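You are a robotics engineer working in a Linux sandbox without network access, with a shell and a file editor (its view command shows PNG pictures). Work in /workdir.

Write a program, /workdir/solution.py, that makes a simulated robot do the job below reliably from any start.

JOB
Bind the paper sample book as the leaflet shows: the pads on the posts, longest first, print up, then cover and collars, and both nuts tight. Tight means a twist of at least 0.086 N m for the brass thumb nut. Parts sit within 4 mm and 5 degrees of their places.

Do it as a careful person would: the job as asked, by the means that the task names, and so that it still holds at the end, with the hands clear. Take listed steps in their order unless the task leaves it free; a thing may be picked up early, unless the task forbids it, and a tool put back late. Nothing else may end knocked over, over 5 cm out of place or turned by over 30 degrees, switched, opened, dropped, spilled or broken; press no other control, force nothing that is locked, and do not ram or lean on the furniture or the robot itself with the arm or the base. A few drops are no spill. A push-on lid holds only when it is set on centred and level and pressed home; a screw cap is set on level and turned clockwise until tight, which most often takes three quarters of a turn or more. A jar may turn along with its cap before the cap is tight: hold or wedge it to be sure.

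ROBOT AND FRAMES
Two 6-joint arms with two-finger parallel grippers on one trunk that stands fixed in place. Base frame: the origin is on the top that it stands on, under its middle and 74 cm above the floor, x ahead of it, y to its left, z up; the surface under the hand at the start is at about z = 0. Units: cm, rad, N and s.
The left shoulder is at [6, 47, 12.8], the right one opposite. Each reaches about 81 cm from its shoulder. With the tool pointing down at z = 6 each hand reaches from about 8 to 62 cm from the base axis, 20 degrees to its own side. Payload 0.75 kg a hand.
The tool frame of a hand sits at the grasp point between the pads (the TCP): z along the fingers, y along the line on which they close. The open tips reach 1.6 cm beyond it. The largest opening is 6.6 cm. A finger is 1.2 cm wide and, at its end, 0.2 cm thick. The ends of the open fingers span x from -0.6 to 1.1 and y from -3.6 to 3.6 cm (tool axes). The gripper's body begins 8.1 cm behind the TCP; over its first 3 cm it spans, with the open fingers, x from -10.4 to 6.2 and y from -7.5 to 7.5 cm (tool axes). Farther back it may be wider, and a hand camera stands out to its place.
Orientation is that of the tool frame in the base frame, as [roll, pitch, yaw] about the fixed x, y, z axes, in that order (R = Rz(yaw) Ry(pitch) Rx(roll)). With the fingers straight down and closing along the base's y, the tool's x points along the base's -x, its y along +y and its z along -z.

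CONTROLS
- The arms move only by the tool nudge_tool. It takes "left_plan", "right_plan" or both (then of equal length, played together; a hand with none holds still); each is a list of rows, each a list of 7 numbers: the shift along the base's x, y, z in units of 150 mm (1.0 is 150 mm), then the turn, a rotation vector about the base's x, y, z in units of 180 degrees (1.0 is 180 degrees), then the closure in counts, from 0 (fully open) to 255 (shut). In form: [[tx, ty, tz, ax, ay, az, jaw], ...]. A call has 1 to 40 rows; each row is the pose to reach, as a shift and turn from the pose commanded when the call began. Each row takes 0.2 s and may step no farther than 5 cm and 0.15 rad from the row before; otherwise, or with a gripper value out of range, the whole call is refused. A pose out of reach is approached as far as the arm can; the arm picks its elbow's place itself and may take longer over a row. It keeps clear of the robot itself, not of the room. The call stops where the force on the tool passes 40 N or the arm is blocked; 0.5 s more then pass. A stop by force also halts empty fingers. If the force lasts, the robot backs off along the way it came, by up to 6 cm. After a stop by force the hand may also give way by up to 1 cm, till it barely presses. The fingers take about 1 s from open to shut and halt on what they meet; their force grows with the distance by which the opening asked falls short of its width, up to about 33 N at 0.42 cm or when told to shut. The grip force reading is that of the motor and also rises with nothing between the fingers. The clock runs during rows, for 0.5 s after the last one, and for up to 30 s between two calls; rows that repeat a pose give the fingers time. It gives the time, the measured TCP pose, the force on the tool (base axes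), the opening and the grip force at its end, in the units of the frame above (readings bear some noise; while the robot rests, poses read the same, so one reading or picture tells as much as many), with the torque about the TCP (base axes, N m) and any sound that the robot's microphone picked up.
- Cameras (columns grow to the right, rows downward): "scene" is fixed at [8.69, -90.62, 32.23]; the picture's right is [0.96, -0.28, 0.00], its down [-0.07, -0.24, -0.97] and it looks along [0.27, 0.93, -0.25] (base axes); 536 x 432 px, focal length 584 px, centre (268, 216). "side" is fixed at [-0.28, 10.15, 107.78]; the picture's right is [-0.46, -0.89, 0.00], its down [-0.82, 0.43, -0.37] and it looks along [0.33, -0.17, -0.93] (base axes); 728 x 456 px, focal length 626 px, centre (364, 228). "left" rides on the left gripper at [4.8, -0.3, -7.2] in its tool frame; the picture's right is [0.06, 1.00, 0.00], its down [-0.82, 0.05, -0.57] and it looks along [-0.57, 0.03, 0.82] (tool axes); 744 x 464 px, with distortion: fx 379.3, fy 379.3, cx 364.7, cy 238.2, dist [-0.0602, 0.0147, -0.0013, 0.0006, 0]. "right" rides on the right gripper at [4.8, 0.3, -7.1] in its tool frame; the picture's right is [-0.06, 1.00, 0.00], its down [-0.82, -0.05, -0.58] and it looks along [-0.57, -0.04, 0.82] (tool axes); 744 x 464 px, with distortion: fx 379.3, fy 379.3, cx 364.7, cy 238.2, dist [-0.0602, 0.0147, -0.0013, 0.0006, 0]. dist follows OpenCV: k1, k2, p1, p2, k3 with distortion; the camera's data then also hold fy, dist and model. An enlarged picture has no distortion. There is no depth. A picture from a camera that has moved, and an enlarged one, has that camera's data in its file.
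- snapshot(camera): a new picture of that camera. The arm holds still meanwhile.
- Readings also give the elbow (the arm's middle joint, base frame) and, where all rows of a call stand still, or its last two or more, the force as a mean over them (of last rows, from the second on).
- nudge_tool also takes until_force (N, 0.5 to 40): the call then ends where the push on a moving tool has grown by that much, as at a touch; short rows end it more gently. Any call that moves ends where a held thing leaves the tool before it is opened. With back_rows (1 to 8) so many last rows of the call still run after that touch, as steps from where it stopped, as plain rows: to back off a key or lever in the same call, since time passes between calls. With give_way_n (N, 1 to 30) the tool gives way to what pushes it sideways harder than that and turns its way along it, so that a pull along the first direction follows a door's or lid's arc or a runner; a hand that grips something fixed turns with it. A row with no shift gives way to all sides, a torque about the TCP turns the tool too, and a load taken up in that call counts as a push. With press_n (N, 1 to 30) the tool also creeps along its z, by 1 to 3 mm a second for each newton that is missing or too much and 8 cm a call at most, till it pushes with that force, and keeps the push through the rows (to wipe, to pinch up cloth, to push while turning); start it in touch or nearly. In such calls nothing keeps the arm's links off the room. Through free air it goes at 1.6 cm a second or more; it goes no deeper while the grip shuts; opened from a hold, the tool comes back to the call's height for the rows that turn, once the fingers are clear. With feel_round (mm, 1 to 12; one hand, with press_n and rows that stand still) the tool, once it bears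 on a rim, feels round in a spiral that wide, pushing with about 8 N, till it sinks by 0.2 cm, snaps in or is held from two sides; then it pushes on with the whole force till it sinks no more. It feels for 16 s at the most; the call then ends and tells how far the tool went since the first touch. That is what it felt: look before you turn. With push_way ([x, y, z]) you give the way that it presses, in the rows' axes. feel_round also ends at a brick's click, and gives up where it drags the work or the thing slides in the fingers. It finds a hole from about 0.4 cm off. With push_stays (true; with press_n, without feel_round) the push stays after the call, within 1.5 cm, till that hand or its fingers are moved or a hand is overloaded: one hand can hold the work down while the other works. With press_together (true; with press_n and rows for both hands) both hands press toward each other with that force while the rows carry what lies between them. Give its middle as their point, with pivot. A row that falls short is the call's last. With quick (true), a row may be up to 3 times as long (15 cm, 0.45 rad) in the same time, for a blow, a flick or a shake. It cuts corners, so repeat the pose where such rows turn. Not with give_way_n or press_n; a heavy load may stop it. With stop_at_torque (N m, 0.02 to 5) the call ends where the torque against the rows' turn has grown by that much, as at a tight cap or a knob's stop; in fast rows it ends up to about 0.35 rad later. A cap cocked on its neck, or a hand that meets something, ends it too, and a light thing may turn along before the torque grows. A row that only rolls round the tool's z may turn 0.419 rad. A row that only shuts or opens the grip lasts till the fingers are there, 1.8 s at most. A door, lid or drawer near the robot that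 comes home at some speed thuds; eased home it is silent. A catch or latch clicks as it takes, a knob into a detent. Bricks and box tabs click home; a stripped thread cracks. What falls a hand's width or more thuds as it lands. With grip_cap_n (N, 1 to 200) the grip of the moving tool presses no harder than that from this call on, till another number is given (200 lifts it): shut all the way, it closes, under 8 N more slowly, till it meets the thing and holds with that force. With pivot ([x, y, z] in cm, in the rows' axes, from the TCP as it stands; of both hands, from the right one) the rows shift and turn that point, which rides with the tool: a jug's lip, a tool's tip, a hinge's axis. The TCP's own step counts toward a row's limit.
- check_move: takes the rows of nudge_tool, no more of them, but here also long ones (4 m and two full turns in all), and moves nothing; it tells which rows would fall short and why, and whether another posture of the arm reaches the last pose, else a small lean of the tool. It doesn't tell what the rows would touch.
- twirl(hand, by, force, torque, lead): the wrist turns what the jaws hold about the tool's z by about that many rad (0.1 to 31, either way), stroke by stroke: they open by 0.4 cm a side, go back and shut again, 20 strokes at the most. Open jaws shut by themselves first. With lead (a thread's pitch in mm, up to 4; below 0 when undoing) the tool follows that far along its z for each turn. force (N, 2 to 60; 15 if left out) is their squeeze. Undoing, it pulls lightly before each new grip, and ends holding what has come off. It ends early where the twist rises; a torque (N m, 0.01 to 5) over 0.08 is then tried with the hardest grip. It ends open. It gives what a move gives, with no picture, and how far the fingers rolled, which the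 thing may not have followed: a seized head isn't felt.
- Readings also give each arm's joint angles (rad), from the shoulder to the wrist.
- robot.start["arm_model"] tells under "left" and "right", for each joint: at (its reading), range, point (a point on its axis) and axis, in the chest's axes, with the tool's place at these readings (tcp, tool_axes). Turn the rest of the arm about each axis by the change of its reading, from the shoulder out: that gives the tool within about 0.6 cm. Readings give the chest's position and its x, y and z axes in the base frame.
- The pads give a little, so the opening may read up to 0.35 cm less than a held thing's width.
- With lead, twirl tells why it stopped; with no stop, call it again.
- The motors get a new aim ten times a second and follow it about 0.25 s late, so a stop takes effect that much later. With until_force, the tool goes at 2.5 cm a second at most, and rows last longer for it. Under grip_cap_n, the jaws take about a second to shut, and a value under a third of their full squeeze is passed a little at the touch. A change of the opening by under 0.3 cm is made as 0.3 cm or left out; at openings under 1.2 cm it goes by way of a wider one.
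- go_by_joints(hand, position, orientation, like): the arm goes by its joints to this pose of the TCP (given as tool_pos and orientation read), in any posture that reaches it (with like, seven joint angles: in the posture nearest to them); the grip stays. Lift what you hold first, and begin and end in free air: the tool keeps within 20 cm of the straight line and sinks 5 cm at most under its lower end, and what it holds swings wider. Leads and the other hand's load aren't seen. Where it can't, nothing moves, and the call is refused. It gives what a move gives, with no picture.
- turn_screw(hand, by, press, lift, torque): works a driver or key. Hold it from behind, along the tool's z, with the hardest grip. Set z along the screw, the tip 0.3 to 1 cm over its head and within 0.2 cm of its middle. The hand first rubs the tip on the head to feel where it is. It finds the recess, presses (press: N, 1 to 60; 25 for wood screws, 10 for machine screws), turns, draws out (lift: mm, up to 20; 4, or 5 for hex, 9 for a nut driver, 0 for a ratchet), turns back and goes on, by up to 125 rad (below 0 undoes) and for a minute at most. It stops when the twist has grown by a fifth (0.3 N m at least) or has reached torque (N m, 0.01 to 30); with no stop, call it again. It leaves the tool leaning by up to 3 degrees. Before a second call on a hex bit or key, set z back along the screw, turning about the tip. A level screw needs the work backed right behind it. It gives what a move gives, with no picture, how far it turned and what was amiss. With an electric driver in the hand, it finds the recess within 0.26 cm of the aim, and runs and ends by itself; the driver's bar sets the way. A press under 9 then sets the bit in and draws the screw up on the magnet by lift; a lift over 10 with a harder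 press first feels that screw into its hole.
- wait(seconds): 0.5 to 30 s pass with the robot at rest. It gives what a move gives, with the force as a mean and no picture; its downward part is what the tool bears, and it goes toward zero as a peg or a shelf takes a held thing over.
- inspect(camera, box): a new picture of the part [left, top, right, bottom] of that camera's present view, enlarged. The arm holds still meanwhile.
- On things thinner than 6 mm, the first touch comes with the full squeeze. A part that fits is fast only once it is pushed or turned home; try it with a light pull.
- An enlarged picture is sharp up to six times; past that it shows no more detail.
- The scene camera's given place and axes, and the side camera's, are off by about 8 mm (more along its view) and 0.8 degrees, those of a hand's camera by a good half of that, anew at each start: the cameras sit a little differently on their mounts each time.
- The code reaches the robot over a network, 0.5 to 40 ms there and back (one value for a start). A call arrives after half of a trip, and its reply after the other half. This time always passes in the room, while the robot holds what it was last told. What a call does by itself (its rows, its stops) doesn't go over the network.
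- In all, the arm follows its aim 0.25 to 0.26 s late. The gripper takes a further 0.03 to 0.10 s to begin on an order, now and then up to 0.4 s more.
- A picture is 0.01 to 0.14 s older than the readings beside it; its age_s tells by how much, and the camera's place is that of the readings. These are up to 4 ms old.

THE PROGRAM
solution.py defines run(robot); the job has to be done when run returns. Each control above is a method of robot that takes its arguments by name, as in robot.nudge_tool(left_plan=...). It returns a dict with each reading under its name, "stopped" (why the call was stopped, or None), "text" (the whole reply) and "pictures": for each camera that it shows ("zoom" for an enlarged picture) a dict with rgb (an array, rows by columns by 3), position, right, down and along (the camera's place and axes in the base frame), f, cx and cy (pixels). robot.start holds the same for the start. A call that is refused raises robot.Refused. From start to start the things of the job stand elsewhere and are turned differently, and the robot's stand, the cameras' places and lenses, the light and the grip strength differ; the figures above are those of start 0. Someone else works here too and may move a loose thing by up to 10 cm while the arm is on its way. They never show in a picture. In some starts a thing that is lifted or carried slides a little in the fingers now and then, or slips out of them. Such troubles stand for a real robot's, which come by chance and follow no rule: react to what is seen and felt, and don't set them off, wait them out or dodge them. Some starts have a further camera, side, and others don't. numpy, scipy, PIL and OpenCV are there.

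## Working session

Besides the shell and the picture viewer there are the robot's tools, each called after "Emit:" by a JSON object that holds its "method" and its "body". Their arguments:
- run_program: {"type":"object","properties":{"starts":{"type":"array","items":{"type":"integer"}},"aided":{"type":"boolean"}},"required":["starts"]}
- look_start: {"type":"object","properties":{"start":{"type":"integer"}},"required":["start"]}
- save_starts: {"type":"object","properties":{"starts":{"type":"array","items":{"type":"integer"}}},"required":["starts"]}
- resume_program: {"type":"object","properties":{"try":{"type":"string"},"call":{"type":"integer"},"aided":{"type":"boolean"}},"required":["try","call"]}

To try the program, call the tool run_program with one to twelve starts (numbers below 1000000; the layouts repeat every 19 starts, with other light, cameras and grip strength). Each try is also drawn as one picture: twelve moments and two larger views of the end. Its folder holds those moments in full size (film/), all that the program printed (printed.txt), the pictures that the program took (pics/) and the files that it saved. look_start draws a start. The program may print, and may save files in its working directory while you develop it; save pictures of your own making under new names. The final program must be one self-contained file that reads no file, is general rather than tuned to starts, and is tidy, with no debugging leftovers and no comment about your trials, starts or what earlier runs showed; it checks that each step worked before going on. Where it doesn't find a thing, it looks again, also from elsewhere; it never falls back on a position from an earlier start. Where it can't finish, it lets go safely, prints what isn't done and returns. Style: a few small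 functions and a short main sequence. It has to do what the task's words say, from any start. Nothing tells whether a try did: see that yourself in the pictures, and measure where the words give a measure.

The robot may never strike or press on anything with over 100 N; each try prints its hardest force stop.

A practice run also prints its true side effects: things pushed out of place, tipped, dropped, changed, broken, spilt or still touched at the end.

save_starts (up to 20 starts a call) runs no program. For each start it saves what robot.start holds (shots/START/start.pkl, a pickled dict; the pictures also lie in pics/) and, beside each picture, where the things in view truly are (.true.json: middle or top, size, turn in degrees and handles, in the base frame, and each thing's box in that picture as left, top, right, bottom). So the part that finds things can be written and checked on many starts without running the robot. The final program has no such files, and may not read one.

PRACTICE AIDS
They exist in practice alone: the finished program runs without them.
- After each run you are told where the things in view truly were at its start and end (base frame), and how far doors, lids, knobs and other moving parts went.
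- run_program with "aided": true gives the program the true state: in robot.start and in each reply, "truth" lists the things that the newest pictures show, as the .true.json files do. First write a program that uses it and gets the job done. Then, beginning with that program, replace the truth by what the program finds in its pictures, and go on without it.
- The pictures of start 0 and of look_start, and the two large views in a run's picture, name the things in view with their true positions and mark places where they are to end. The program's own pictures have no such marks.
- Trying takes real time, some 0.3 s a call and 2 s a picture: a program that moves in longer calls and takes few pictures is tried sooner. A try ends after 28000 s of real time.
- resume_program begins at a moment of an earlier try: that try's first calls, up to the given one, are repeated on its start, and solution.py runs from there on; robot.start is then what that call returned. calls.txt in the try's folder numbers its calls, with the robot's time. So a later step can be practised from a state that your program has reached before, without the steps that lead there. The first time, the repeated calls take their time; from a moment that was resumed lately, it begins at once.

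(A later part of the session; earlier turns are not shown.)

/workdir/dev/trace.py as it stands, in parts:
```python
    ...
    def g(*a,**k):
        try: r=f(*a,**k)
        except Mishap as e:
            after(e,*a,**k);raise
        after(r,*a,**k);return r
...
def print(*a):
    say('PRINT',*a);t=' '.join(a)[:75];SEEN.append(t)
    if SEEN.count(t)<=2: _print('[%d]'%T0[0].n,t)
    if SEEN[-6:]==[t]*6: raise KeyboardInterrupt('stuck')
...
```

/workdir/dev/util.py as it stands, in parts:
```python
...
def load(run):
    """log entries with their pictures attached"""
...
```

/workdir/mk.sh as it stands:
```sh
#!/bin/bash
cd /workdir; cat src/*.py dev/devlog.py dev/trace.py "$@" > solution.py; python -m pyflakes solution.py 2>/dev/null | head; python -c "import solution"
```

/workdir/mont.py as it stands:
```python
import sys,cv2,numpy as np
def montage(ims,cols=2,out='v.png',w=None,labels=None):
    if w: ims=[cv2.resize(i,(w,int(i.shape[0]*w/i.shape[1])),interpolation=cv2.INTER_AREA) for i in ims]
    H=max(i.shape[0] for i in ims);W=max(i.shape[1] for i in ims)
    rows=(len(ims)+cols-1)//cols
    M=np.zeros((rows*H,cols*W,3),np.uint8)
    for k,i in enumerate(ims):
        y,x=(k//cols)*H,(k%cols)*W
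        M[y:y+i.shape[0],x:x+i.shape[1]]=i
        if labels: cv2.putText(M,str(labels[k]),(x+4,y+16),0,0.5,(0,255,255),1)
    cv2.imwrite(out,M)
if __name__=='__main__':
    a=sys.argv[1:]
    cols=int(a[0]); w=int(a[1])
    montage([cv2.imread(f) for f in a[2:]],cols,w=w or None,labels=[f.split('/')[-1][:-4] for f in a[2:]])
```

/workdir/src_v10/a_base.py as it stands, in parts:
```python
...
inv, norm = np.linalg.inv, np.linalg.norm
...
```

View /workdir/runs/044_start185/film/09_1063s.png

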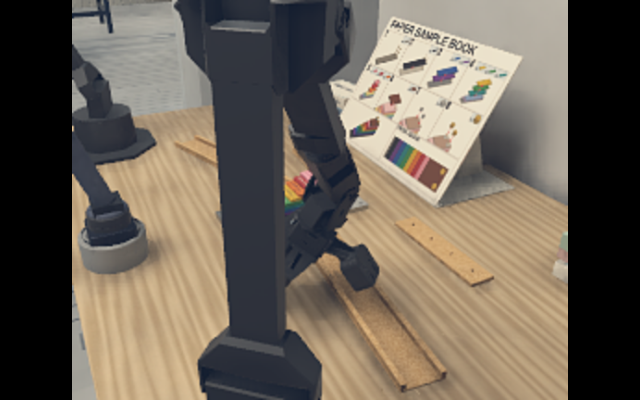

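```bash
cd /workdir && rm runs/044_start185/v.png; cat > an80.py <<'E'
import glob,re,numpy as np
rows=[]
for f in sorted(glob.glob('runs/0[34]*/trace.txt')):
    plan=None;k=0
    for l in open(f):
        if 'PLAN' in l: plan=l.strip();k=0
        if ' press ' in l and plan:
            m=re.findall(r'\[([^\]]*)\]',l)
            try:
                F=np.array(m[-1].replace(',',' ').split(),float);g=np.array(m[1].split(),float)
            except Exception: continue
            k+=1
            rows.append((np.linalg.norm(F),f.split('/')[1],k,g[2],plan,F))
rows.sort(key=lambda r:-r[0])
print(len(rows),np.percentile([r[0] for r in rows],[50,90,99,99.9]))
for r in rows[:25]: print('%.0f'%r[0],*r[1:])
E
python an80.py; sed -n 80,140p dev/trace.py; cat dev/devlog.py
```

```text
1973 [ 8.84137998 17.49485144 27.26562973 34.73862635]
38 036_start151 1 10.8 [355] PLAN teal pad right from [ 35.7 -18.8   0.6] -0.0 tilt 0.0 to [ 40.4 -10.3   3.4] -0.0 True [ -6.5 -12.2  35.3]
36 042_start169 4 16.2 [475] PLAN purple pad right from [31.   1.   0.6] -180.0 tilt 0.0 to [ 40.4 -10.2   2.2] -0.0 True [-1.6 10.  34.9]
35 039_start145 1 12.7 [166] PLAN blue pad left from [30.9 17.8  1.4] 0.0 tilt 12.0 to [40.7 10.3  2.8] 0.0 True [-9.5 15.4 29.6]
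34 042_start162 2 2.3 [286] PLAN black pad right from [-0.2 10.   0.7] 163.0 tilt 0.0 to [12.  -8.   0.6] 75.0 False [ 4.2 -9.4 31.9]
32 038_start133 1 16.9 [80] PLAN orange pad right from [34.8 -4.8  2.9] 1.0 tilt 0.0 to [40.9  0.1  5.2] 0.0 True [ -5.3 -10.1  29.8]
31 036_start143 1 10.5 [564] PLAN FAIL teal pad [ 38.9 -10.1   1.7] [-7.5 -8.7 29. ]
31 043_start152 3 4.3 [384] PLAN purple pad left from [21.   9.   0.6] -75.0 tilt 12.0 to [40.9 -0.   2.2] 0.0 True [ 2.6 -5.8 30.3]
31 036_start145 2 0.6 [611] PLAN orange pad left from [13.5  0.5  0.7] -3.0 tilt 24.0 to [40.6 10.3  5.2] 0.0 True [ 22.7 -10.7  17.9]
31 039_start145 1 12.0 [209] PLAN blue pad left from [30.8 17.5  1.5] 1.0 tilt 24.0 to [40.7 10.3  2.8] 0.0 True [-12.1  15.5  23.5]
30 036_start143 1 11.3 [664] PLAN FAIL teal pad [ 39.4 -10.1   1.7] [-6.  -6.6 29.1]
30 043_start166 1 4.1 [420] PLAN black pad right from [ 5.2 13.2  0.4] 70.0 tilt 0.0 to [40.3  0.   1.6] -0.0 True [ 0.8  7.4 28.9]
30 042_start165 1 3.2 [751] PLAN purple pad left from [15.7  9.1  1.4] 25.0 tilt 24.0 to [40.4  9.8  2.2] -0.0 True [ 4.8 15.1 25.2]
29 036_start143 1 10.8 [233] PLAN blue pad left from [34.1  2.8  0.6] -1.0 tilt 24.0 to [40.3 -5.3  2.8] -1.0 True [-11.9  17.7  19.4]
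29 040_start160 1 1.3 [300] PLAN orange pad right from [ 32.5 -44.6   2. ] -13.0 tilt 0.0 to [40.6 -9.7  5.2] 0.0 True [-4.6 -5.3 27.9]
28 040_start156 1 1.5 [309] PLAN orange pad right from [ 35.2 -40.6   2. ] -3.0 tilt 0.0 to [ 40.6 -10.    5.2] -0.0 True [-2.1  1.5 28.1]
28 039_start143 1 4.4 [497] PLAN yellow pad right from [ 32.6 -10.4   2.3] -4.0 tilt 12.0 to [ 20.  -20.    0.6] 30.0 False [ -9.  -19.1  18.5]
28 043_start161 1 9.5 [387] PLAN teal pad left from [3.2 3.7 0.6] -105.0 tilt 0.0 to [ 12.  -12.    0.6] -105.0 False [ 3.4  8.7 26.4]
28 036_start143 1 11.4 [146] PLAN blue pad right from [34.1  2.8  0.6] -1.0 tilt 12.0 to [40.3 -5.3  2.8] -1.0 True [-6.7 -5.7 26.2]
27 039_start134 1 2.8 [323] PLAN green pad left from [36.8 15.1  2.6] 1.0 tilt 12.0 to [41.  10.6  4. ] 1.0 True [-10.9  20.   15.4]
27 039_start134 1 1.4 [365] PLAN green pad left from [34. 16.  2.] 2.0 tilt 0.0 to [12.   8.   0.6] -75.0 False [-2.  15.  22.8]
27 038_start133 1 9.3 [352] PLAN orange pad right from [35.1 -5.2  2.3] -2.0 tilt 24.0 to [ 20.  -20.    0.6] 30.0 False [-7.5 -5.9 25.5]
27 039_start143 1 3.7 [623] PLAN yellow pad right from [ 33.2 -10.5   2.2] -3.0 tilt 12.0 to [ 20.  -20.    0.6] 30.0 False [-10.2 -18.9  16. ]
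27 038_start133 1 10.5 [169] PLAN orange pad right from [34.7 -5.1  2.6] -2.0 tilt 12.0 to [ 12.  -10.    0.6] 45.0 False [-3.  -8.2 25.3]
26 036_start143 1 10.9 [278] PLAN blue pad right from [34.1  3.2  0.6] 0.0 tilt 12.0 to [40.3 -5.3  2.8] -1.0 True [-5.3 -4.  25.6]
26 036_start151 2 5.7 [797] PLAN green pad right from [ 43.7 -10.3   4. ] 1.0 tilt 0.0 to [11.  -9.   0.6] 75.0 False [ 2.2 -3.2 26. ]
    if SEEN[-6:]==[t]*6: raise KeyboardInterrupt('stuck')
def keep(robot,**state):
    state['arms']=[{k:v for k,v in a.__dict__.items() if k not in('robot','reply')} for a in state['bench'].arms]
    b=state.pop('bench');state['bench']=dict(board=b.board,places=b.places,rounds=b.rounds,tried=b.tried,leads={k.name:v for k,v in b.leads.items()},shifts=b.shifts,bare=b.bare,height=b.height,table=b.table.__dict__)
    state['views']=[]
    state['bench']['table']={k:np.float32(v) if k in('tall','near') else v for k,v in state['bench']['table'].items()}
    pickle.dump(state,open('state_%04d.pkl'%robot.n,'wb'));say('STATE',robot.n)
def restore(robot,path):
    st=pickle.load(open(path,'rb'));b=Bench.__new__(Bench);b.__dict__.update(st['bench']);b.table=Table.__new__(Table);b.table.__dict__.update(st['bench']['table'])
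    b.mishaps=0;b.chance=np.random.default_rng(0);b.arms=[];b.leads={K:b.leads[K.name] for K in (Collar,Nut)}
    for d in st['arms']:
        a=Arm.__new__(Arm);a.__dict__.update(d);a.robot=robot;a.take(robot.start);a.anchor();b.arms.append(a)
    b.views=[]
    for i,d in st['views']:
        v=View.__new__(View);v.__dict__.update(d);v.arm=b.arms[i];v.tones=tones(cv2.GaussianBlur(v.rgb,(3,3),0));b.views.append(v)
    return b,st
_run=globals().get('run')
def run(robot):
    robot=T0[0]=Log(robot)
    try: (globals().get('main') or _run)(robot)
    except KeyboardInterrupt: _print('stuck')
    finally:
        robot.save();np.save('moves.npy',MOVES);pickle.dump(FITS,open('fits.pkl','wb'));open('trace.txt','w').write('\n'.join(TRACE)+'\n')
import pickle, time
class Log:
    """dev wrapper: records calls and replies"""
    def __init__(s, robot):
        s._r=robot; s.log=[]; s.Refused=robot.Refused; s.start=robot.start; s.n=0
        s.log.append(dict(n=0,name='start',args={},rep=s._slim(robot.start)))
    def _slim(s,q):
        d={k:v for k,v in q.items() if k!='pictures'}
        d['pictures']={c:{k:v for k,v in p.items() if k!='rgb'} for c,p in q.get('pictures',{}).items()}
        return d
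    def __getattr__(s,name):
        f=getattr(s._r,name)
        def g(**kw):
            s.n+=1
            q=f(**kw)
            s.log.append(dict(n=s.n,name=name,args=kw,rep=s._slim(q)))
            return q
        return g
    def note(s,tag,**kw):
        s.log.append(dict(n=s.n,name='note',tag=tag,args=kw,rep={}))
    def save(s):
        pickle.dump(s.log,open('log.pkl','wb'))
```

```bash
cd /workdir && ./mk.sh
```

```text
(no output)
```

Emit:
{"method": "run_program", "body": {"starts": [185,169], "aided": true}}

```text
start 185: the program ran to its end; ended at 1537 s after 837 calls; force stops 0; side effects: none; picture: runs/045_start185/film.png
truly, at the start (base frame, cm): black sample pad middle [27.5, -39.7, 1.7], turned -96.0 degrees; purple sample pad middle [23.9, 36.8, 1.7], turned -72.0 degrees; blue sample pad middle [29.1, 20.4, 1.7], turned -72.0 degrees; teal sample pad middle [29.4, -22.6, 1.7], turned -96.0 degrees; green sample pad middle [26.5, 28.6, 1.7], turned -72.0 degrees; yellow sample pad middle [30.3, -14.1, 1.7], turned -96.0 degrees; orange sample pad middle [28.5, -31.2, 1.7], turned -96.0 degrees; red sample pad middle [31.7, 12.2, 1.7], turned -72.0 degrees; pink sample pad middle [44.6, 20.7, 1.7], turned -95.0 degrees; leather cover middle [43.9, 12.1, 1.7], turned -95.0 degrees; steel collar middle [43.1, -8.8, 0.3], turned 44.0 degrees; steel collar middle [52.1, 6.3, 0.3], turned 34.0 degrees; brass thumb nut middle [27.3, -7.4, 0.6], turned -165.0 degrees; brass thumb nut middle [35.0, -6.6, 0.6], turned 114.0 degrees; back board middle [31.3, 0.0, 4.4], turned -90.0 degrees; ribbed rest middle [44.3, 16.4, 0.7], turned -95.0 degrees
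truly, at the end (base frame, cm): black sample pad middle [31.7, 0.0, 1.3], turned -90.0 degrees; purple sample pad middle [32.4, 0.0, 1.9], turned -90.0 degrees; blue sample pad middle [33.2, 0.0, 2.5], turned -90.0 degrees; teal sample pad middle [33.9, 0.2, 3.1], turned -91.0 degrees; green sample pad middle [34.7, 0.1, 3.7], turned -91.0 degrees; yellow sample pad middle [35.4, 0.0, 4.3], turned -90.0 degrees; orange sample pad middle [36.3, 0.0, 4.9], turned -90.0 degrees; red sample pad middle [37.0, -0.1, 5.5], turned -90.0 degrees; pink sample pad middle [37.7, 0.0, 6.1], turned -90.0 degrees; leather cover middle [38.5, 0.0, 6.6], turned -91.0 degrees; steel collar middle [40.5, -1.8, 7.1], turned 33.0 degrees; steel collar middle [40.5, 1.8, 7.1], turned 46.0 degrees; brass thumb nut middle [40.5, 1.8, 8.0], turned -82.0 degrees; brass thumb nut middle [40.5, -1.8, 8.0], turned -27.0 degrees; ribbed rest middle [29.0, -26.7, 0.7], turned -96.0 degrees; ribbed rest middle [27.8, 24.5, 0.7], turned -72.0 degrees
[577] nut: it is not where it was seen
[837] The book is bound.

start 169: the program ran to its end; ended at 413 s after 267 calls; force stops 0; side effects: wj pad purple is still touched; picture: runs/045_start169/film.png
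truly, at the start (base frame, cm): black sample pad middle [30.8, -51.5, 1.7], turned -93.0 degrees; purple sample pad middle [23.1, 32.0, 1.7], turned -93.0 degrees; blue sample pad middle [22.1, 14.8, 1.7], turned -93.0 degrees; teal sample pad middle [31.6, -34.3, 1.7], turned -93.0 degrees; green sample pad middle [22.6, 23.4, 1.7], turned -93.0 degrees; yellow sample pad middle [32.0, -25.7, 1.7], turned -93.0 degrees; orange sample pad middle [31.2, -42.9, 1.7], turned -93.0 degrees; red sample pad middle [21.6, 6.2, 1.7], turned -93.0 degrees; pink sample pad middle [37.5, 21.3, 1.7], turned -71.0 degrees; leather cover middle [40.2, 13.1, 1.7], turned -71.0 degrees; steel collar middle [26.7, -1.7, 0.3], turned -157.0 degrees; steel collar middle [51.0, -9.1, 0.3], turned -11.0 degrees; brass thumb nut middle [52.2, 1.2, 0.6], turned -108.0 degrees; brass thumb nut middle [17.5, -20.2, 0.6], turned -106.0 degrees; ribbed rest middle [31.4, -38.6, 0.7], turned -93.0 degrees; peg board middle [47.0, -32.0, 0.7], turned -90.0 degrees
truly, at the end (base frame, cm): black sample pad middle [31.7, -9.8, 1.6], turned -89.0 degrees; purple sample pad middle [28.2, -8.5, 9.7], turned -90.0 degrees; blue sample pad middle [22.1, 14.8, 1.7], turned -93.0 degrees; teal sample pad middle [31.6, -34.3, 1.7], turned -93.0 degrees; green sample pad middle [22.6, 23.4, 1.7], turned -93.0 degrees; yellow sample pad middle [32.0, -25.7, 1.7], turned -93.0 degrees; orange sample pad middle [31.2, -42.9, 1.7], turned -93.0 degrees; red sample pad middle [21.6, 6.2, 1.7], turned -93.0 degrees; pink sample pad middle [37.5, 21.3, 1.7], turned -71.0 degrees; leather cover middle [40.2, 13.1, 1.7], turned -71.0 degrees; steel collar middle [26.7, -1.7, 0.3], turned -157.0 degrees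; steel collar middle [51.0, -9.1, 0.3], turned -11.0 degrees; brass thumb nut middle [52.2, 1.2, 0.6], turned -108.0 degrees; brass thumb nut middle [17.5, -20.2, 0.6], turned -106.0 degrees; back board middle [31.3, -10.1, 4.7], turned -90.0 degrees; ribbed rest middle [38.9, 17.2, 0.7], turned -71.0 degrees
[120] purple pad: it cannot be lined up with the posts
[149] purple pad: it cannot be lined up with the posts
stuck
```

```bash
cd /workdir && head -90 runs/045_start169/trace.txt | cut -c1-170; ls runs/045_start169/*.jpg | head -40 | xargs -n1 basename | tr '\n' ' '
```

```text
[38] PLAN black pad right from [ 39.2 -52.2   2. ] -3.0 tilt 0.0 to [ 40.4 -10.2   1.6] -0.0 True
[41]   fit ok 1.00 [ 0.8  0.5 -0.1] [ 0.1 -0.5  0.1] at [ 39.32 -52.12   1.99]
[43]   fit ok 1.00 [ 1.2 -0.2 -0.4] [0.1 0.8 0.1] at [ 39.44 -52.14   1.94]
[46]   press [-0.5 -0.4 -0.4] [-0.2  0.3  0.2] [1.9, 0.7, 3.3]
[47]   grip 255 5.49 [ 37.38 -52.1    2.83]
[49]   held ok 1.00 [ 0.3 -0.4  0.2] [-0.   0.1 -0.6] at [ 39.31 -52.21   5.7 ]
[51]   posts ok 0.94 [ 0.1 -0.4  0.4] [0. 0. 0.] at [ 40.39 -10.22   1.04]
[51]   held ok 0.95 [-0. -0.  0.] [ 0.  -0.2  0. ] at [ 36.24 -10.15   9.9 ]
[52]   hover [-0.4 -0.1 15.2] [ 1. -1. -0.]
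[55]   sink -0.03 [ 38.31 -10.17  10.38] [-3.4, -3.7, -1.4]
[55]   settle [-0.   0.2 -0.3] [-0.3  0.2  0.1]
[58]   sink 0.05 [ 38.31 -10.18   9.04] [-2.6, -2.8, 0.4]
[59]   held ok 0.85 [-0.  0.  0.] [ 0.   0.2 -0. ] at [ 40.39 -10.23   8.13]
[61]   press [-0.6 -0.8  0.7] [-0.   0.2  0.1] [-0.4, -1.9, 8.5]
[66]   fit ok 0.83 [-2.2 -0.4  2.8] [-0.2  1.2 -0.1] at [ 40.18 -10.26   1.93]
[66] PLAN purple pad left from [31.2 31.4  2. ] -4.0 tilt 0.0 to [31.   1.   0.6] -180.0 False
[70]   fit ok 1.00 [0.1 0.2 0.2] [-0.1 -0.4 -0.1] at [31.21 31.42  2.02]
[72]   fit ok 1.00 [0.2 0.1 0.7] [0.1 0.  0.1] at [31.23 31.43  2.1 ]
[75]   press [-0.9  0.9 -1.4] [ 0.3  0.6 -0. ] [-0.7, 0.1, 2.7]
[76]   grip 255 5.49 [29.14 31.63  2.89]
[78]   held ok 1.00 [-0.3  0.2 -0.1] [-0.   0.4  0.4] at [31.08 31.62  5.94]
[87]   press [ 0.6 -0.5  2.1] [-0.  -0.1  0.2] [-6.4, 12.8, 10.1]
[89] PLAN purple pad right from [31.   1.   0.6] -180.0 tilt 0.0 to [ 40.4 -10.2   2.2] -0.0 True
[96]   fit ok 1.00 [-1.1 -1.2  0.2] [-0.3 -0.5  0.8] at [30.89  0.88  0.62]
[98]   fit ok 1.00 [-0.9  0.4 -0.4] [0.1 0.2 0.1] at [30.8   0.91  0.58]
[104]   press [0.1 0.4 1.2] [-0.1  0.3  0.1] [-7.8, -14.2, 5.3]
[105]   grip 255 5.51 [32.75  1.11  1.66]
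[107]   held ok 1.00 [1.3 0.6 0.4] [-0.1  0.1 -1.3] at [30.82  1.22  4.24]
[112]   posts BAD 0.16 [ 0.1 -0.8  0.8] [ 0.  0. -0.] at [ 40.41 -10.31   1.13]
[112]   held ok 0.93 [-0.2  0.3  1.1] [ 0.1 -3.8  0.7] at [ 36.42 -10.28  10.29]
[114]   posts BAD 0.23 [ 0.  -0.9  2.4] [ 0. -0. -0.] at [ 40.39 -10.31   1.28]
[114]   held ok 0.98 [-0.  0. -0.] [ 0.  -0.2  0. ] at [36.6  -8.8   9.91]
[116]   posts BAD 0.11 [-0.  -0.8  2. ] [ 0. -0.  0.] at [ 40.39 -10.3    1.24]
[116]   held ok 0.93 [-0.  0.  0.] [-0.   0.1 -0. ] at [ 36.72 -11.77   9.83]
[118]   posts BAD 0.15 [ 0.8 -1.   0.6] [0. 0. 0.] at [ 40.48 -10.32   1.1 ]
[118]   held ok 0.93 [ 0. -0.  0.] [0.1 0.1 0.1] at [36.62 -9.53  9.94]
[120]   posts BAD 0.16 [ 0.2 -0.7  1.3] [ 0.  0. -0.] at [ 40.41 -10.29   1.17]
[120]   held ok 0.95 [ 0. -0. -0.] [-0.  -0.1 -0. ] at [ 36.72 -10.22   9.82]
[120] PRINT purple pad: it cannot be lined up with the posts
[125]   press [-0.3 -0.2  0.5] [-0.  -0.2  0.1] [0.8, 0.1, 10.4]
[127] PLAN purple pad right from [ 10.  -10.    0.6] 75.0 tilt 0.0 to [ 40.4 -10.2   2.2] -0.0 True
[131]   fit ok 1.00 [ 0.6 -1.1  1. ] [ 0.6 -0.1 -0.3] at [ 10.06 -10.11   0.7 ]
[133]   fit ok 0.98 [-0.1  0.7  0.7] [-0.4  0.4  0.1] at [ 10.05 -10.05   0.77]
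[136]   press [-0.1  0.8  0.8] [-0.1 -0.2 -0. ] [-0.5, 1.9, 9.6]
[137]   grip 255 5.49 [  9.63 -11.96   1.81]
[139]   held ok 0.91 [-0.1 -1.4 -0. ] [-0.3  0.1 -0.5] at [ 10.2  -10.28   4.55]
[141]   posts BAD 0.17 [-0.2 -0.7  2.2] [ 0. -0. -0.] at [ 40.38 -10.29   1.26]
[141]   held ok 0.96 [-0.  0. -0.] [-0.  -0.5 -0.1] at [36.56 -8.78 10.01]
[143]   posts BAD 0.15 [-0.2 -0.9  0. ] [ 0. -0. -0.] at [ 40.37 -10.31   1.04]
[143]   held ok 0.98 [-0. -0.  0.] [0.1 0.1 0.1] at [ 36.33 -11.59   9.91]
[145]   posts BAD 0.16 [ 0.  -0.8  1.8] [ 0.  0. -0.] at [ 40.4  -10.3    1.23]
[145]   held ok 0.98 [ 0.  0. -0.] [-0.1  0.  -0.1] at [36.29 -9.49  9.93]
[147]   posts BAD 0.18 [ 0.5 -1.   1.1] [0. 0. 0.] at [ 40.44 -10.32   1.15]
[147]   held ok 1.00 [-0. -0. -0.] [ 0.1 -0.1  0.1] at [ 36.44 -10.24   9.87]
[149]   posts BAD 0.11 [-0.4 -0.9  0. ] [ 0. -0. -0.] at [ 40.35 -10.31   1.05]
[149]   held ok 0.95 [0. 0. 0.] [-0.   0.1  0.1] at [36.4  -8.81 10.01]
[149] PRINT purple pad: it cannot be lined up with the posts
[154]   press [ 0.1 -0.1  0.8] [ 0.1 -0.2  0.1] [0.1, 1.4, 12.4]
[156] PLAN purple pad right from [ 10.  -10.    0.6] 90.0 tilt 0.0 to [ 40.4 -10.2   2.2] -0.0 True
[160]   fit ok 1.00 [ 2.  -1.3  1.1] [ 0.5 -0.  -0.8] at [ 10.2  -10.13   0.71]
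[162]   fit ok 0.96 [-0.4  0.8  0.2] [-0.3  0.1  0.1] at [ 10.15 -10.05   0.73]
[166]   press [0.6 0.8 1.2] [ 0.4 -0.2 -0.4] [1.6, -0.3, 19.2]
[167]   grip 255 5.49 [ 10.16 -11.96   1.8 ]
[169]   held ok 0.93 [ 0.1 -1.3  0.3] [-0.1  0.1 -0.2] at [ 10.25 -10.24   4.58]
[171]   posts BAD 0.11 [-0.2 -0.8  2. ] [ 0. -0.  0.] at [ 40.37 -10.3    1.24]
[171]   held ok 0.93 [-0.1 -0.   0.1] [-0.  -0.3 -0. ] at [ 36.42 -11.68   9.98]
[173]   posts BAD 0.19 [-1.1 -0.6  2.3] [ 0. -0.  0.] at [ 40.28 -10.28   1.27]
[173]   held ok 0.93 [ 0. -0.  0.] [0. 0. 0.] at [36.3  -9.44 10.11]
[175]   posts BAD 0.13 [ 0.1 -0.8  0. ] [ 0.  0. -0.] at [ 40.4  -10.31   1.04]
[175]   held ok 0.95 [-0. -0.  0.] [0. 0. 0.] at [ 36.44 -10.22   9.87]
[177]   posts BAD 0.14 [-0.4 -1.   2.9] [ 0. -0. -0.] at [ 40.35 -10.32   1.33]
[177]   held ok 0.95 [-0.  0. -0.] [ 0. -0.  0.] at [36.3  -8.84  9.96]
[179]   posts BAD 0.15 [-0.2 -0.9  0. ] [ 0. -0. -0.] at [ 40.38 -10.31   1.04]
[179]   held ok 0.91 [ 0.  0. -0.] [ 0.  -0.1 -0. ] at [ 36.46 -11.78   9.86]
[179] PRINT purple pad: it cannot be lined up with the posts
[185]   press [ 1.3 -0.3  0.4] [ 0.3 -0.  -0.4] [-0.1, 0.1, 7.6]
[187] PLAN purple pad right from [  9.  -11.    0.6] 90.0 tilt 0.0 to [ 40.4 -10.2   2.2] -0.0 True
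[191]   fit ok 1.00 [ 2.6 -1.4  1.3] [ 0.6  0.1 -0.7] at [  9.26 -11.14   0.73]
[193]   fit ok 0.98 [-0.3  0.9  0.2] [-0.4 -0.1  0. ] at [  9.23 -11.04   0.75]
[196]   press [-0.  -0.9  1.1] [-0.2 -0.  -0. ] [-0.8, -2.0, 14.0]
[197]   grip 255 5.49 [  9.24 -13.15   1.83]
[199]   held ok 0.89 [ 0.2 -1.3  0.4] [-0.2  0.2 -0.3] at [  9.32 -11.2    4.54]
[201]   posts BAD 0.14 [ 0.2 -1.   1.3] [ 0.  0. -0.] at [ 40.41 -10.32   1.18]
[201]   held ok 0.96 [-0.  -0.   0.1] [ 0.1 -0.3 -0. ] at [36.41 -9.51 10.13]
[203]   posts BAD 0.10 [-1.4 -0.8  0. ] [ 0. -0. -0.] at [ 40.26 -10.3    1.04]
[203]   held ok 0.95 [-0. -0. -0.] [ 0.  -0.1  0.1] at [ 36.27 -10.2    9.95]
[205]   posts BAD 0.20 [-0.5 -0.8  2.4] [ 0. -0. -0.] at [ 40.34 -10.3    1.29]
[205]   held ok 0.98 [-0. -0.  0.] [0.1 0.  0.1] at [36.29 -8.74  9.92]
[207]   posts BAD 0.10 [-0.1 -1.   0. ] [ 0. -0. -0.] at [ 40.38 -10.32   1.04]
[207]   held ok 0.98 [-0.  0. -0.] [-0.1  0.  -0.1] at [ 36.28 -11.68   9.83]
d0041_blackpad_fit.jpg d0043_blackpad_fit.jpg d0049_blackpad_held.jpg d0051_blackpad_held.jpg d0051_post_posts.jpg d0059_blackpad_held.jpg d0066_blackpad_fit.jpg d0070_purplepad_fit.jpg d0072_purplepad_fit.jpg d0078_purplepad_held.jpg d0096_purplepad_fit.jpg d0098_purplepad_fit.jpg d0107_purplepad_held.jpg d0112_post_posts.jpg d0112_purplepad_held.jpg d0114_post_posts.jpg d0114_purplepad_held.jpg d0116_post_posts.jpg d0116_purplepad_held.jpg d0118_post_posts.jpg d0118_purplepad_held.jpg d0120_post_posts.jpg d0120_purplepad_held.jpg d0131_purplepad_fit.jpg d0133_purplepad_fit.jpg d0139_purplepad_held.jpg d0141_post_posts.jpg d0141_purplepad_held.jpg d0143_post_posts.jpg d0143_purplepad_held.jpg d0145_post_posts.jpg d0145_purplepad_held.jpg d0147_post_posts.jpg d0147_purplepad_held.jpg d0149_post_posts.jpg d0149_purplepad_held.jpg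 d0160_purplepad_fit.jpg d0162_purplepad_fit.jpg d0169_purplepad_held.jpg d0171_post_posts.jpg 
```

```bash
cd /workdir && R=runs/045_start169; python mont.py 2 744 $R/d0051_post_posts.jpg $R/d0059_blackpad_held.jpg $R/d0066_blackpad_fit.jpg $R/d0112_post_posts.jpg $R/d0114_post_posts.jpg $R/d0131_purplepad_fit.jpg; cat dev/calls.py; python - <<'E'
import pickle,numpy as np
L=pickle.load(open('runs/045_start169/log.pkl','rb'))
for e in L:
    if e['name']=='note' or not(48<=e['n']<=70): continue
    r=e['rep']
    t=r.get('truth')
    s=''
    if t:
        tt=t if isinstance(t,list) else t
        s=str([(x.get('name'),x.get('middle')) for x in (tt if isinstance(tt,list) else []) if 'black' in x.get('name','') or 'back' in x.get('name','')])
    print(e['n'],e['name'],r.get('time'),r.get('right_tool_pos'),r.get('right_orientation'),r.get('right_opening'),r.get('right_wrist_force'),r.get('sound'),s)
print(L[60]['rep'].keys())
E
```

```text
import pickle,sys,numpy as np
run,side,a,b=sys.argv[1],sys.argv[2],int(sys.argv[3]),int(sys.argv[4])
for e in pickle.load(open(run+'/log.pkl','rb')):
    r=e['rep']
    if a<=e['n']<=b and e['name']!='note':
        p=e['args'].get(side+'_plan')
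        s='' if p is None else '%2d rows %s'%(len(p),(np.array(p[-1][:6])*[15,15,15,180,180,180]).round(1))
        print(e['n'],e['name'][:5],s,r.get(side+'_tool_pos'),r.get(side+'_wrist_force'),r.get(side+'_opening'),np.round(r.get(side+'_joint angles',[]),2) if len(sys.argv)>5 else '',(r.get('stopped') or '')[:50])
48 nudge_tool 84.6 [37.6, -51.84, 6.68] [3.117, -0.007, 2.995] 5.49 [-0.7, -0.1, -5.3] None [('black sample pad', None)]
49 snapshot None None None None None None [('black sample pad', None)]
50 nudge_tool 89.1 [34.18, -9.72, 10.88] [3.117, -0.019, 3.061] 5.49 [-6.4, -8.2, -2.3] None [('black sample pad', None), ('back board', None)]
51 inspect None None None None None None [('black sample pad', None), ('back board', None)]
52 nudge_tool 91.3 [38.32, -9.82, 12.06] [3.1, -0.007, 3.061] 5.49 [-7.8, -8.0, -4.3] None [('black sample pad', None), ('back board', None)]
53 nudge_tool 92.8 [38.39, -9.72, 11.47] [3.107, -0.012, 3.061] 5.49 [-1.4, -1.4, 0.9] None [('black sample pad', None), ('back board', None)]
54 nudge_tool 94.3 [38.38, -9.78, 10.79] [3.119, -0.021, 3.061] 5.49 [-2.0, -2.4, 0.7] None [('black sample pad', None), ('back board', None)]
55 nudge_tool 95.8 [38.36, -9.79, 10.5] [3.124, -0.026, 3.062] 5.49 [-3.4, -3.7, -1.4] None [('black sample pad', None), ('back board', None)]
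56 nudge_tool 97.4 [38.37, -9.8, 9.67] [3.136, -0.035, 3.062] 5.49 [-5.3, -5.4, -1.7] None [('black sample pad', None), ('back board', None)]
57 nudge_tool 98.9 [38.36, -9.8, 9.37] [-3.142, -0.038, 3.06] 5.49 [-0.4, 0.1, 2.0] None [('black sample pad', None), ('back board', None)]
58 nudge_tool 100.4 [38.36, -9.81, 9.15] [-3.14, -0.04, 3.06] 5.49 [-2.6, -2.8, 0.4] None [('black sample pad', None), ('back board', None)]
59 snapshot None None None None None None [('black sample pad', None), ('back board', None)]
60 nudge_tool 103.4 [38.41, -9.85, 3.26] [3.121, -0.021, 3.056] 5.49 [2.0, 2.1, 2.8] None [('black sample pad', None), ('back board', None)]
61 nudge_tool 104.7 [38.33, -9.91, 2.81] [3.121, -0.021, 3.056] 5.49 [-0.4, -1.9, 8.5] None [('black sample pad', None), ('back board', None)]
62 nudge_tool 106.4 [38.38, -10.13, 2.84] [3.129, -0.023, 3.058] 6.58 [-3.1, -4.6, -0.6] None [('black sample pad', None), ('back board', None)]
63 nudge_tool 108.2 [38.43, -10.04, 5.52] [3.122, -0.019, 3.059] 6.58 [-0.5, -0.9, -4.3] None [('black sample pad', None), ('back board', None)]
64 nudge_tool 110.0 [38.44, -9.99, 12.27] [3.119, -0.019, 3.063] 6.58 [-0.9, -0.9, -5.1] None [('black sample pad', None), ('back board', None)]
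65 nudge_tool 111.8 [38.12, -9.83, 13.69] [3.097, 0.187, 3.046] 6.58 [7.4, 8.5, 1.4] None [('black sample pad', None), ('back board', None)]
66 snapshot None None None None None None [('black sample pad', None), ('back board', None)]
67 nudge_tool 115.9 [27.01, -39.43, 25.02] [3.11, 0.002, 3.058] 6.58 [4.4, 2.4, 3.2] None [('black sample pad', None)]
68 nudge_tool 118.4 [26.96, -39.46, 24.98] [3.11, 0.002, 3.058] 6.58 [4.3, 2.6, 2.8] None [('black sample pad', None)]
69 nudge_tool 120.1 [26.92, -39.46, 24.95] [3.11, 0.0, 3.058] 6.58 [3.4, 1.6, 1.9] None [('black sample pad', None)]
70 snapshot None None None None None None [('black sample pad', None)]
dict_keys(['stopped', 'text', 'time', 'left_tool_pos', 'left_orientation', 'left_wrist_force', 'left_moment', 'left_opening', 'left_grip_force', 'left_joint angles', 'left_elbow', 'right_tool_pos', 'right_orientation', 'right_wrist_force', 'right_moment', 'right_opening', 'right_grip_force', 'right_joint angles', 'right_elbow', "right joints allow a turn about the tool's z of", 'chest position', 'chest axes', 'truth', 'pictures'])
```

View /workdir/v.png

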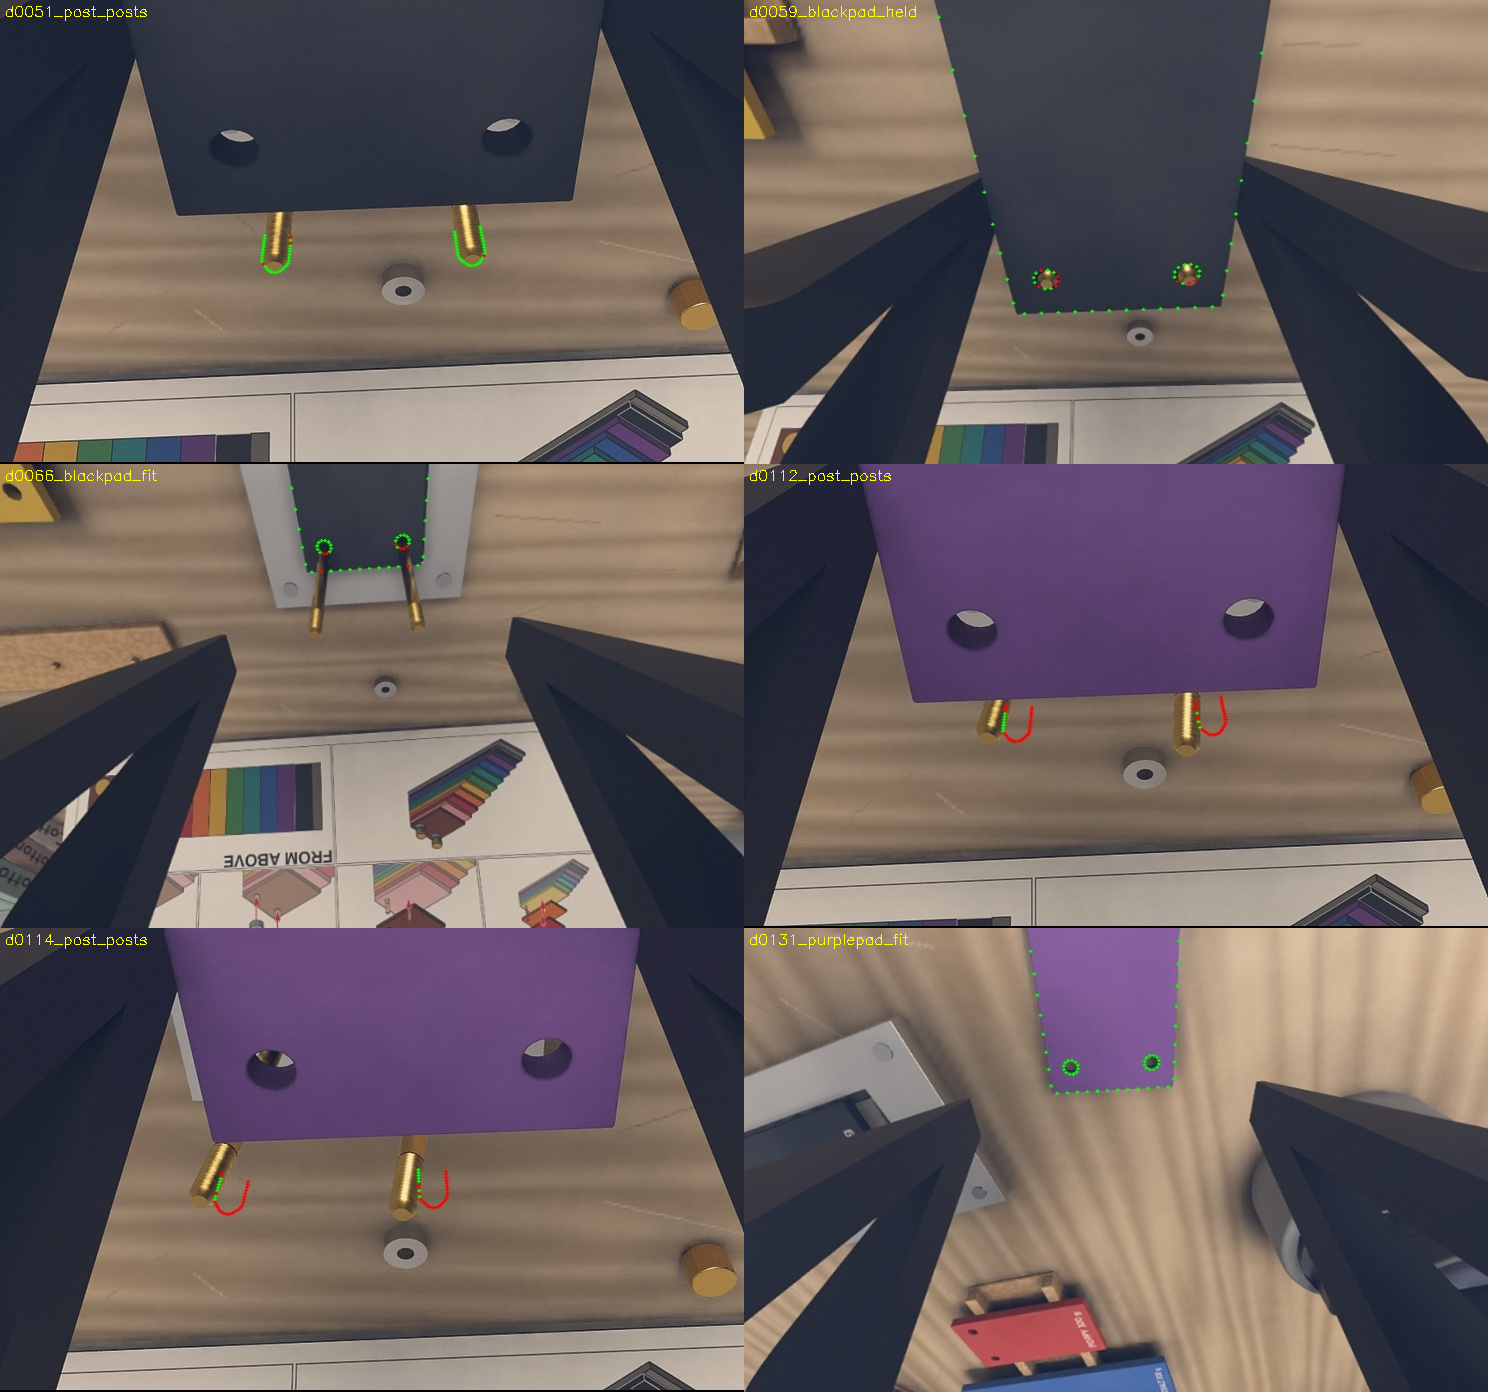

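```bash
cd /workdir && python - <<'E'
import pickle,numpy as np
L=pickle.load(open('runs/045_start169/log.pkl','rb'))
for e in L:
    if e['name']=='note' or not(57<=e['n']<=66): continue
    r=e['rep']
    print(e['n'],e['name'],r.get('right_tool_pos'),r.get('right_orientation'),r.get('right_wrist_force'),r.get('right_moment'))
    for x in r['truth']:
        if 'black' in x['name'] or 'back' in x['name']: print('    ',{k:v for k,v in x.items() if 'box' not in k})
    if e['n'] in (60,61,62,63):
        print((np.array(e['args']['right_plan'])*[15,15,15,180,180,180,1]).round(2))
        print(r['text'][:300])
E
```

```text
57 nudge_tool [38.36, -9.8, 9.37] [-3.142, -0.038, 3.06] [-0.4, 0.1, 2.0] [-0.11, 0.09, -0.02]
     {'name': 'black sample pad', 'centre': [31.7, -10.0, 8.2], 'size': [5.6, 20.0, 0.6], 'yaw': -90.0, 'tilt': 2, 'foot_top_z': [7.7, 8.7]}
     {'name': 'back board', 'centre': [31.3, -10.0, 4.4], 'size': [5.6, 20.8, 7.9], 'yaw': -90.0, 'tilt': 0, 'foot_top_z': [0.4, 8.3]}
58 nudge_tool [38.36, -9.81, 9.15] [-3.14, -0.04, 3.06] [-2.6, -2.8, 0.4] [-0.05, 0.02, -0.04]
     {'name': 'black sample pad', 'centre': [31.7, -10.0, 8.0], 'size': [5.6, 20.0, 0.6], 'yaw': -90.0, 'tilt': 2, 'foot_top_z': [7.5, 8.6]}
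     {'name': 'back board', 'centre': [31.3, -10.0, 4.4], 'size': [5.6, 20.8, 7.9], 'yaw': -90.0, 'tilt': 0, 'foot_top_z': [0.4, 8.3]}
59 snapshot None None None None
     {'name': 'black sample pad', 'centre': [31.7, -10.0, 8.0], 'size': [5.6, 20.0, 0.6], 'yaw': -90.0, 'tilt': 2, 'foot_top_z': [7.5, 8.6]}
     {'name': 'back board', 'centre': [31.3, -10.0, 4.4], 'size': [5.6, 20.8, 7.9], 'yaw': -90.0, 'tilt': 0, 'foot_top_z': [0.4, 8.3]}
60 nudge_tool [38.41, -9.85, 3.26] [3.121, -0.021, 3.056] [2.0, 2.1, 2.8] [-0.11, 0.11, -0.01]
     {'name': 'black sample pad', 'centre': [31.7, -10.0, 2.0], 'size': [5.6, 20.0, 0.6], 'yaw': -90.0, 'tilt': 0, 'foot_top_z': [1.6, 2.3]}
     {'name': 'back board', 'centre': [31.3, -10.0, 4.4], 'size': [5.6, 20.8, 7.9], 'yaw': -90.0, 'tilt': 0, 'foot_top_z': [0.4, 8.3]}
[[-1.10e-01 -1.20e-01 -3.90e-01 -1.90e-01  1.30e-01 -0.00e+00  2.55e+02]
 [-1.00e-01 -1.30e-01 -7.90e-01 -1.20e-01  2.00e-02 -1.00e-02  2.55e+02]
 [-1.00e-01 -1.30e-01 -1.26e+00 -4.00e-02 -1.10e-01 -2.00e-02  2.55e+02]
 [-1.00e-01 -1.40e-01 -1.83e+00  6.00e-02 -2.70e-01 -3.00e-02  2.55e+02]
 [-1.00e-01 -1.40e-01 -2.50e+00  1.70e-01 -4.70e-01 -4.00e-02  2.55e+02]
 [-1.00e-01 -1.40e-01 -3.24e+00  3.00e-01 -6.70e-01 -4.00e-02  2.55e+02]
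 [-1.00e-01 -1.40e-01 -3.98e+00  4.20e-01 -8.80e-01 -3.00e-02  2.55e+02]
 [-1.10e-01 -1.30e-01 -4.65e+00  5.60e-01 -1.05e+00 -3.00e-02  2.55e+02]
 [-1.30e-01 -1.20e-01 -5.22e+00  6.80e-01 -1.19e+00 -4.00e-02  2.55e+02]
 [-1.40e-01 -1.10e-01 -5.69e+00  7.80e-01 -1.30e+00 -4.00e-02  2.55e+02]
 [-1.50e-01 -1.00e-01 -6.09e+00  8.60e-01 -1.39e+00 -5.00e-02  2.55e+02]
 [-1.50e-01 -1.00e-01 -6.09e+00  8.60e-01 -1.39e+00 -5.00e-02  2.55e+02]]
time: 103.4
left_tool_pos: [27.25, 39.96, 25.24]
left_orientation: [-3.138, 0.007, -3.14]
left_wrist_force: [-0.1, 0.2, 0.3]
left_moment: [0.0, 0.01, 0.02]
left_opening: 6.6
left_grip_force: 0.0
left_joint angles: [0.319, -0.447, 0.0, 1.925, 0.0, 1.658, 0.321]
left_elbow: [-1.2, 49.39, 42.39]
right_
61 nudge_tool [38.33, -9.91, 2.81] [3.121, -0.021, 3.056] [-0.4, -1.9, 8.5] [0.15, 0.06, 0.0]
     {'name': 'black sample pad', 'centre': [31.6, -10.1, 1.5], 'size': [5.6, 20.0, 0.6], 'yaw': -90.0, 'tilt': 0, 'foot_top_z': [1.2, 1.9]}
     {'name': 'back board', 'centre': [31.3, -10.0, 4.4], 'size': [5.6, 20.8, 7.9], 'yaw': -90.0, 'tilt': 0, 'foot_top_z': [0.4, 8.3]}
[[-6.00e-02  6.00e-02  0.00e+00 -0.00e+00  0.00e+00 -2.00e-02  2.55e+02]
 [-7.00e-02  6.00e-02 -2.60e-01  2.00e-02 -7.00e-02 -5.00e-02  2.55e+02]
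 [-8.00e-02  7.00e-02 -5.20e-01  4.00e-02 -1.50e-01 -8.00e-02  2.55e+02]
 [-8.00e-02  7.00e-02 -5.20e-01  4.00e-02 -1.50e-01 -8.00e-02  2.55e+02]]
time: 104.7
left_tool_pos: [27.25, 39.96, 25.24]
left_orientation: [-3.138, 0.007, -3.14]
left_wrist_force: [-0.8, 0.6, 0.7]
left_moment: [-0.01, 0.01, -0.03]
left_opening: 6.6
left_grip_force: 0.0
left_joint angles: [0.319, -0.447, 0.0, 1.925, 0.0, 1.658, 0.321]
left_elbow: [-1.2, 49.39, 42.39]
rig
62 nudge_tool [38.38, -10.13, 2.84] [3.129, -0.023, 3.058] [-3.1, -4.6, -0.6] [-0.05, 0.0, 0.01]
     {'name': 'black sample pad', 'centre': [31.7, -10.1, 1.3], 'size': [5.6, 20.0, 0.6], 'yaw': -90.0, 'tilt': 1, 'foot_top_z': [1.0, 1.7]}
     {'name': 'back board', 'centre': [31.3, -10.0, 4.4], 'size': [5.6, 20.8, 7.9], 'yaw': -90.0, 'tilt': 0, 'foot_top_z': [0.4, 8.3]}
[[ 0.13  0.06  0.54  0.5  -0.22 -0.04  0.  ]
 [ 0.21  0.1   0.9   0.83 -0.37 -0.07  0.  ]
 [ 0.21  0.1   0.9   0.83 -0.37 -0.07  0.  ]
 [ 0.21  0.1   0.9   0.83 -0.37 -0.07  0.  ]
 [ 0.21  0.1   0.9   0.83 -0.37 -0.07  0.  ]
 [ 0.21  0.1   0.9   0.83 -0.37 -0.07  0.  ]]
time: 106.4
left_tool_pos: [27.25, 39.96, 25.23]
left_orientation: [-3.14, 0.007, -3.14]
left_wrist_force: [-0.8, 1.1, 0.1]
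left_mean force: [-0.33, 0.03, 0.11]
left_moment: [-0.02, -0.03, 0.02]
left_opening: 6.6
left_grip_force: 0.1
left_joint angles: [0.319, -0.447, 0.0, 1.925, 0.0, 1.658, 0.321]

63 nudge_tool [38.43, -10.04, 5.52] [3.122, -0.019, 3.059] [-0.5, -0.9, -4.3] [0.14, -0.13, 0.03]
     {'name': 'black sample pad', 'centre': [31.7, -10.1, 1.3], 'size': [5.6, 20.0, 0.6], 'yaw': -90.0, 'tilt': 1, 'foot_top_z': [1.0, 1.7]}
     {'name': 'back board', 'centre': [31.3, -10.0, 4.4], 'size': [5.6, 20.8, 7.9], 'yaw': -90.0, 'tilt': 0, 'foot_top_z': [0.4, 8.3]}
[[ 0.32  0.35  1.56  1.48 -1.33  0.    0.  ]
 [ 0.29  0.33  2.16  1.5  -1.32  0.03  0.  ]
 [ 0.26  0.3   3.07  1.51 -1.32  0.08  0.  ]
 [ 0.23  0.27  3.98  1.53 -1.31  0.12  0.  ]
 [ 0.2   0.25  4.58  1.54 -1.31  0.14  0.  ]
 [ 0.2   0.25  4.58  1.54 -1.31  0.14  0.  ]]
time: 108.2
left_tool_pos: [27.25, 39.96, 25.23]
left_orientation: [-3.14, 0.007, -3.14]
left_wrist_force: [0.6, 0.4, -0.6]
left_moment: [0.03, -0.01, 0.0]
left_opening: 6.6
left_grip_force: 0.0
left_joint angles: [0.319, -0.447, 0.0, 1.925, 0.0, 1.658, 0.321]
left_elbow: [-1.2, 49.39, 42.39]
right_
64 nudge_tool [38.44, -9.99, 12.27] [3.119, -0.019, 3.063] [-0.9, -0.9, -5.1] [0.11, -0.15, -0.03]
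     {'name': 'black sample pad', 'centre': [31.7, -10.1, 1.3], 'size': [5.6, 20.0, 0.6], 'yaw': -90.0, 'tilt': 1, 'foot_top_z': [1.0, 1.7]}
     {'name': 'back board', 'centre': [31.3, -10.0, 4.4], 'size': [5.6, 20.8, 7.9], 'yaw': -90.0, 'tilt': 0, 'foot_top_z': [0.4, 8.3]}
65 nudge_tool [38.12, -9.83, 13.69] [3.097, 0.187, 3.046] [7.4, 8.5, 1.4] [-0.12, 0.14, 0.0]
     {'name': 'black sample pad', 'centre': [31.7, -10.1, 1.3], 'size': [5.6, 20.0, 0.6], 'yaw': -90.0, 'tilt': 1, 'foot_top_z': [1.0, 1.7]}
     {'name': 'back board', 'centre': [31.3, -10.0, 4.4], 'size': [5.6, 20.8, 7.9], 'yaw': -90.0, 'tilt': 0, 'foot_top_z': [0.4, 8.3]}
66 snapshot None None None None
     {'name': 'black sample pad', 'centre': [31.7, -10.1, 1.3], 'size': [5.6, 20.0, 0.6], 'yaw': -90.0, 'tilt': 1, 'foot_top_z': [1.0, 1.7]}
     {'name': 'back board', 'centre': [31.3, -10.0, 4.4], 'size': [5.6, 20.8, 7.9], 'yaw': -90.0, 'tilt': 0, 'foot_top_z': [0.4, 8.3]}
```

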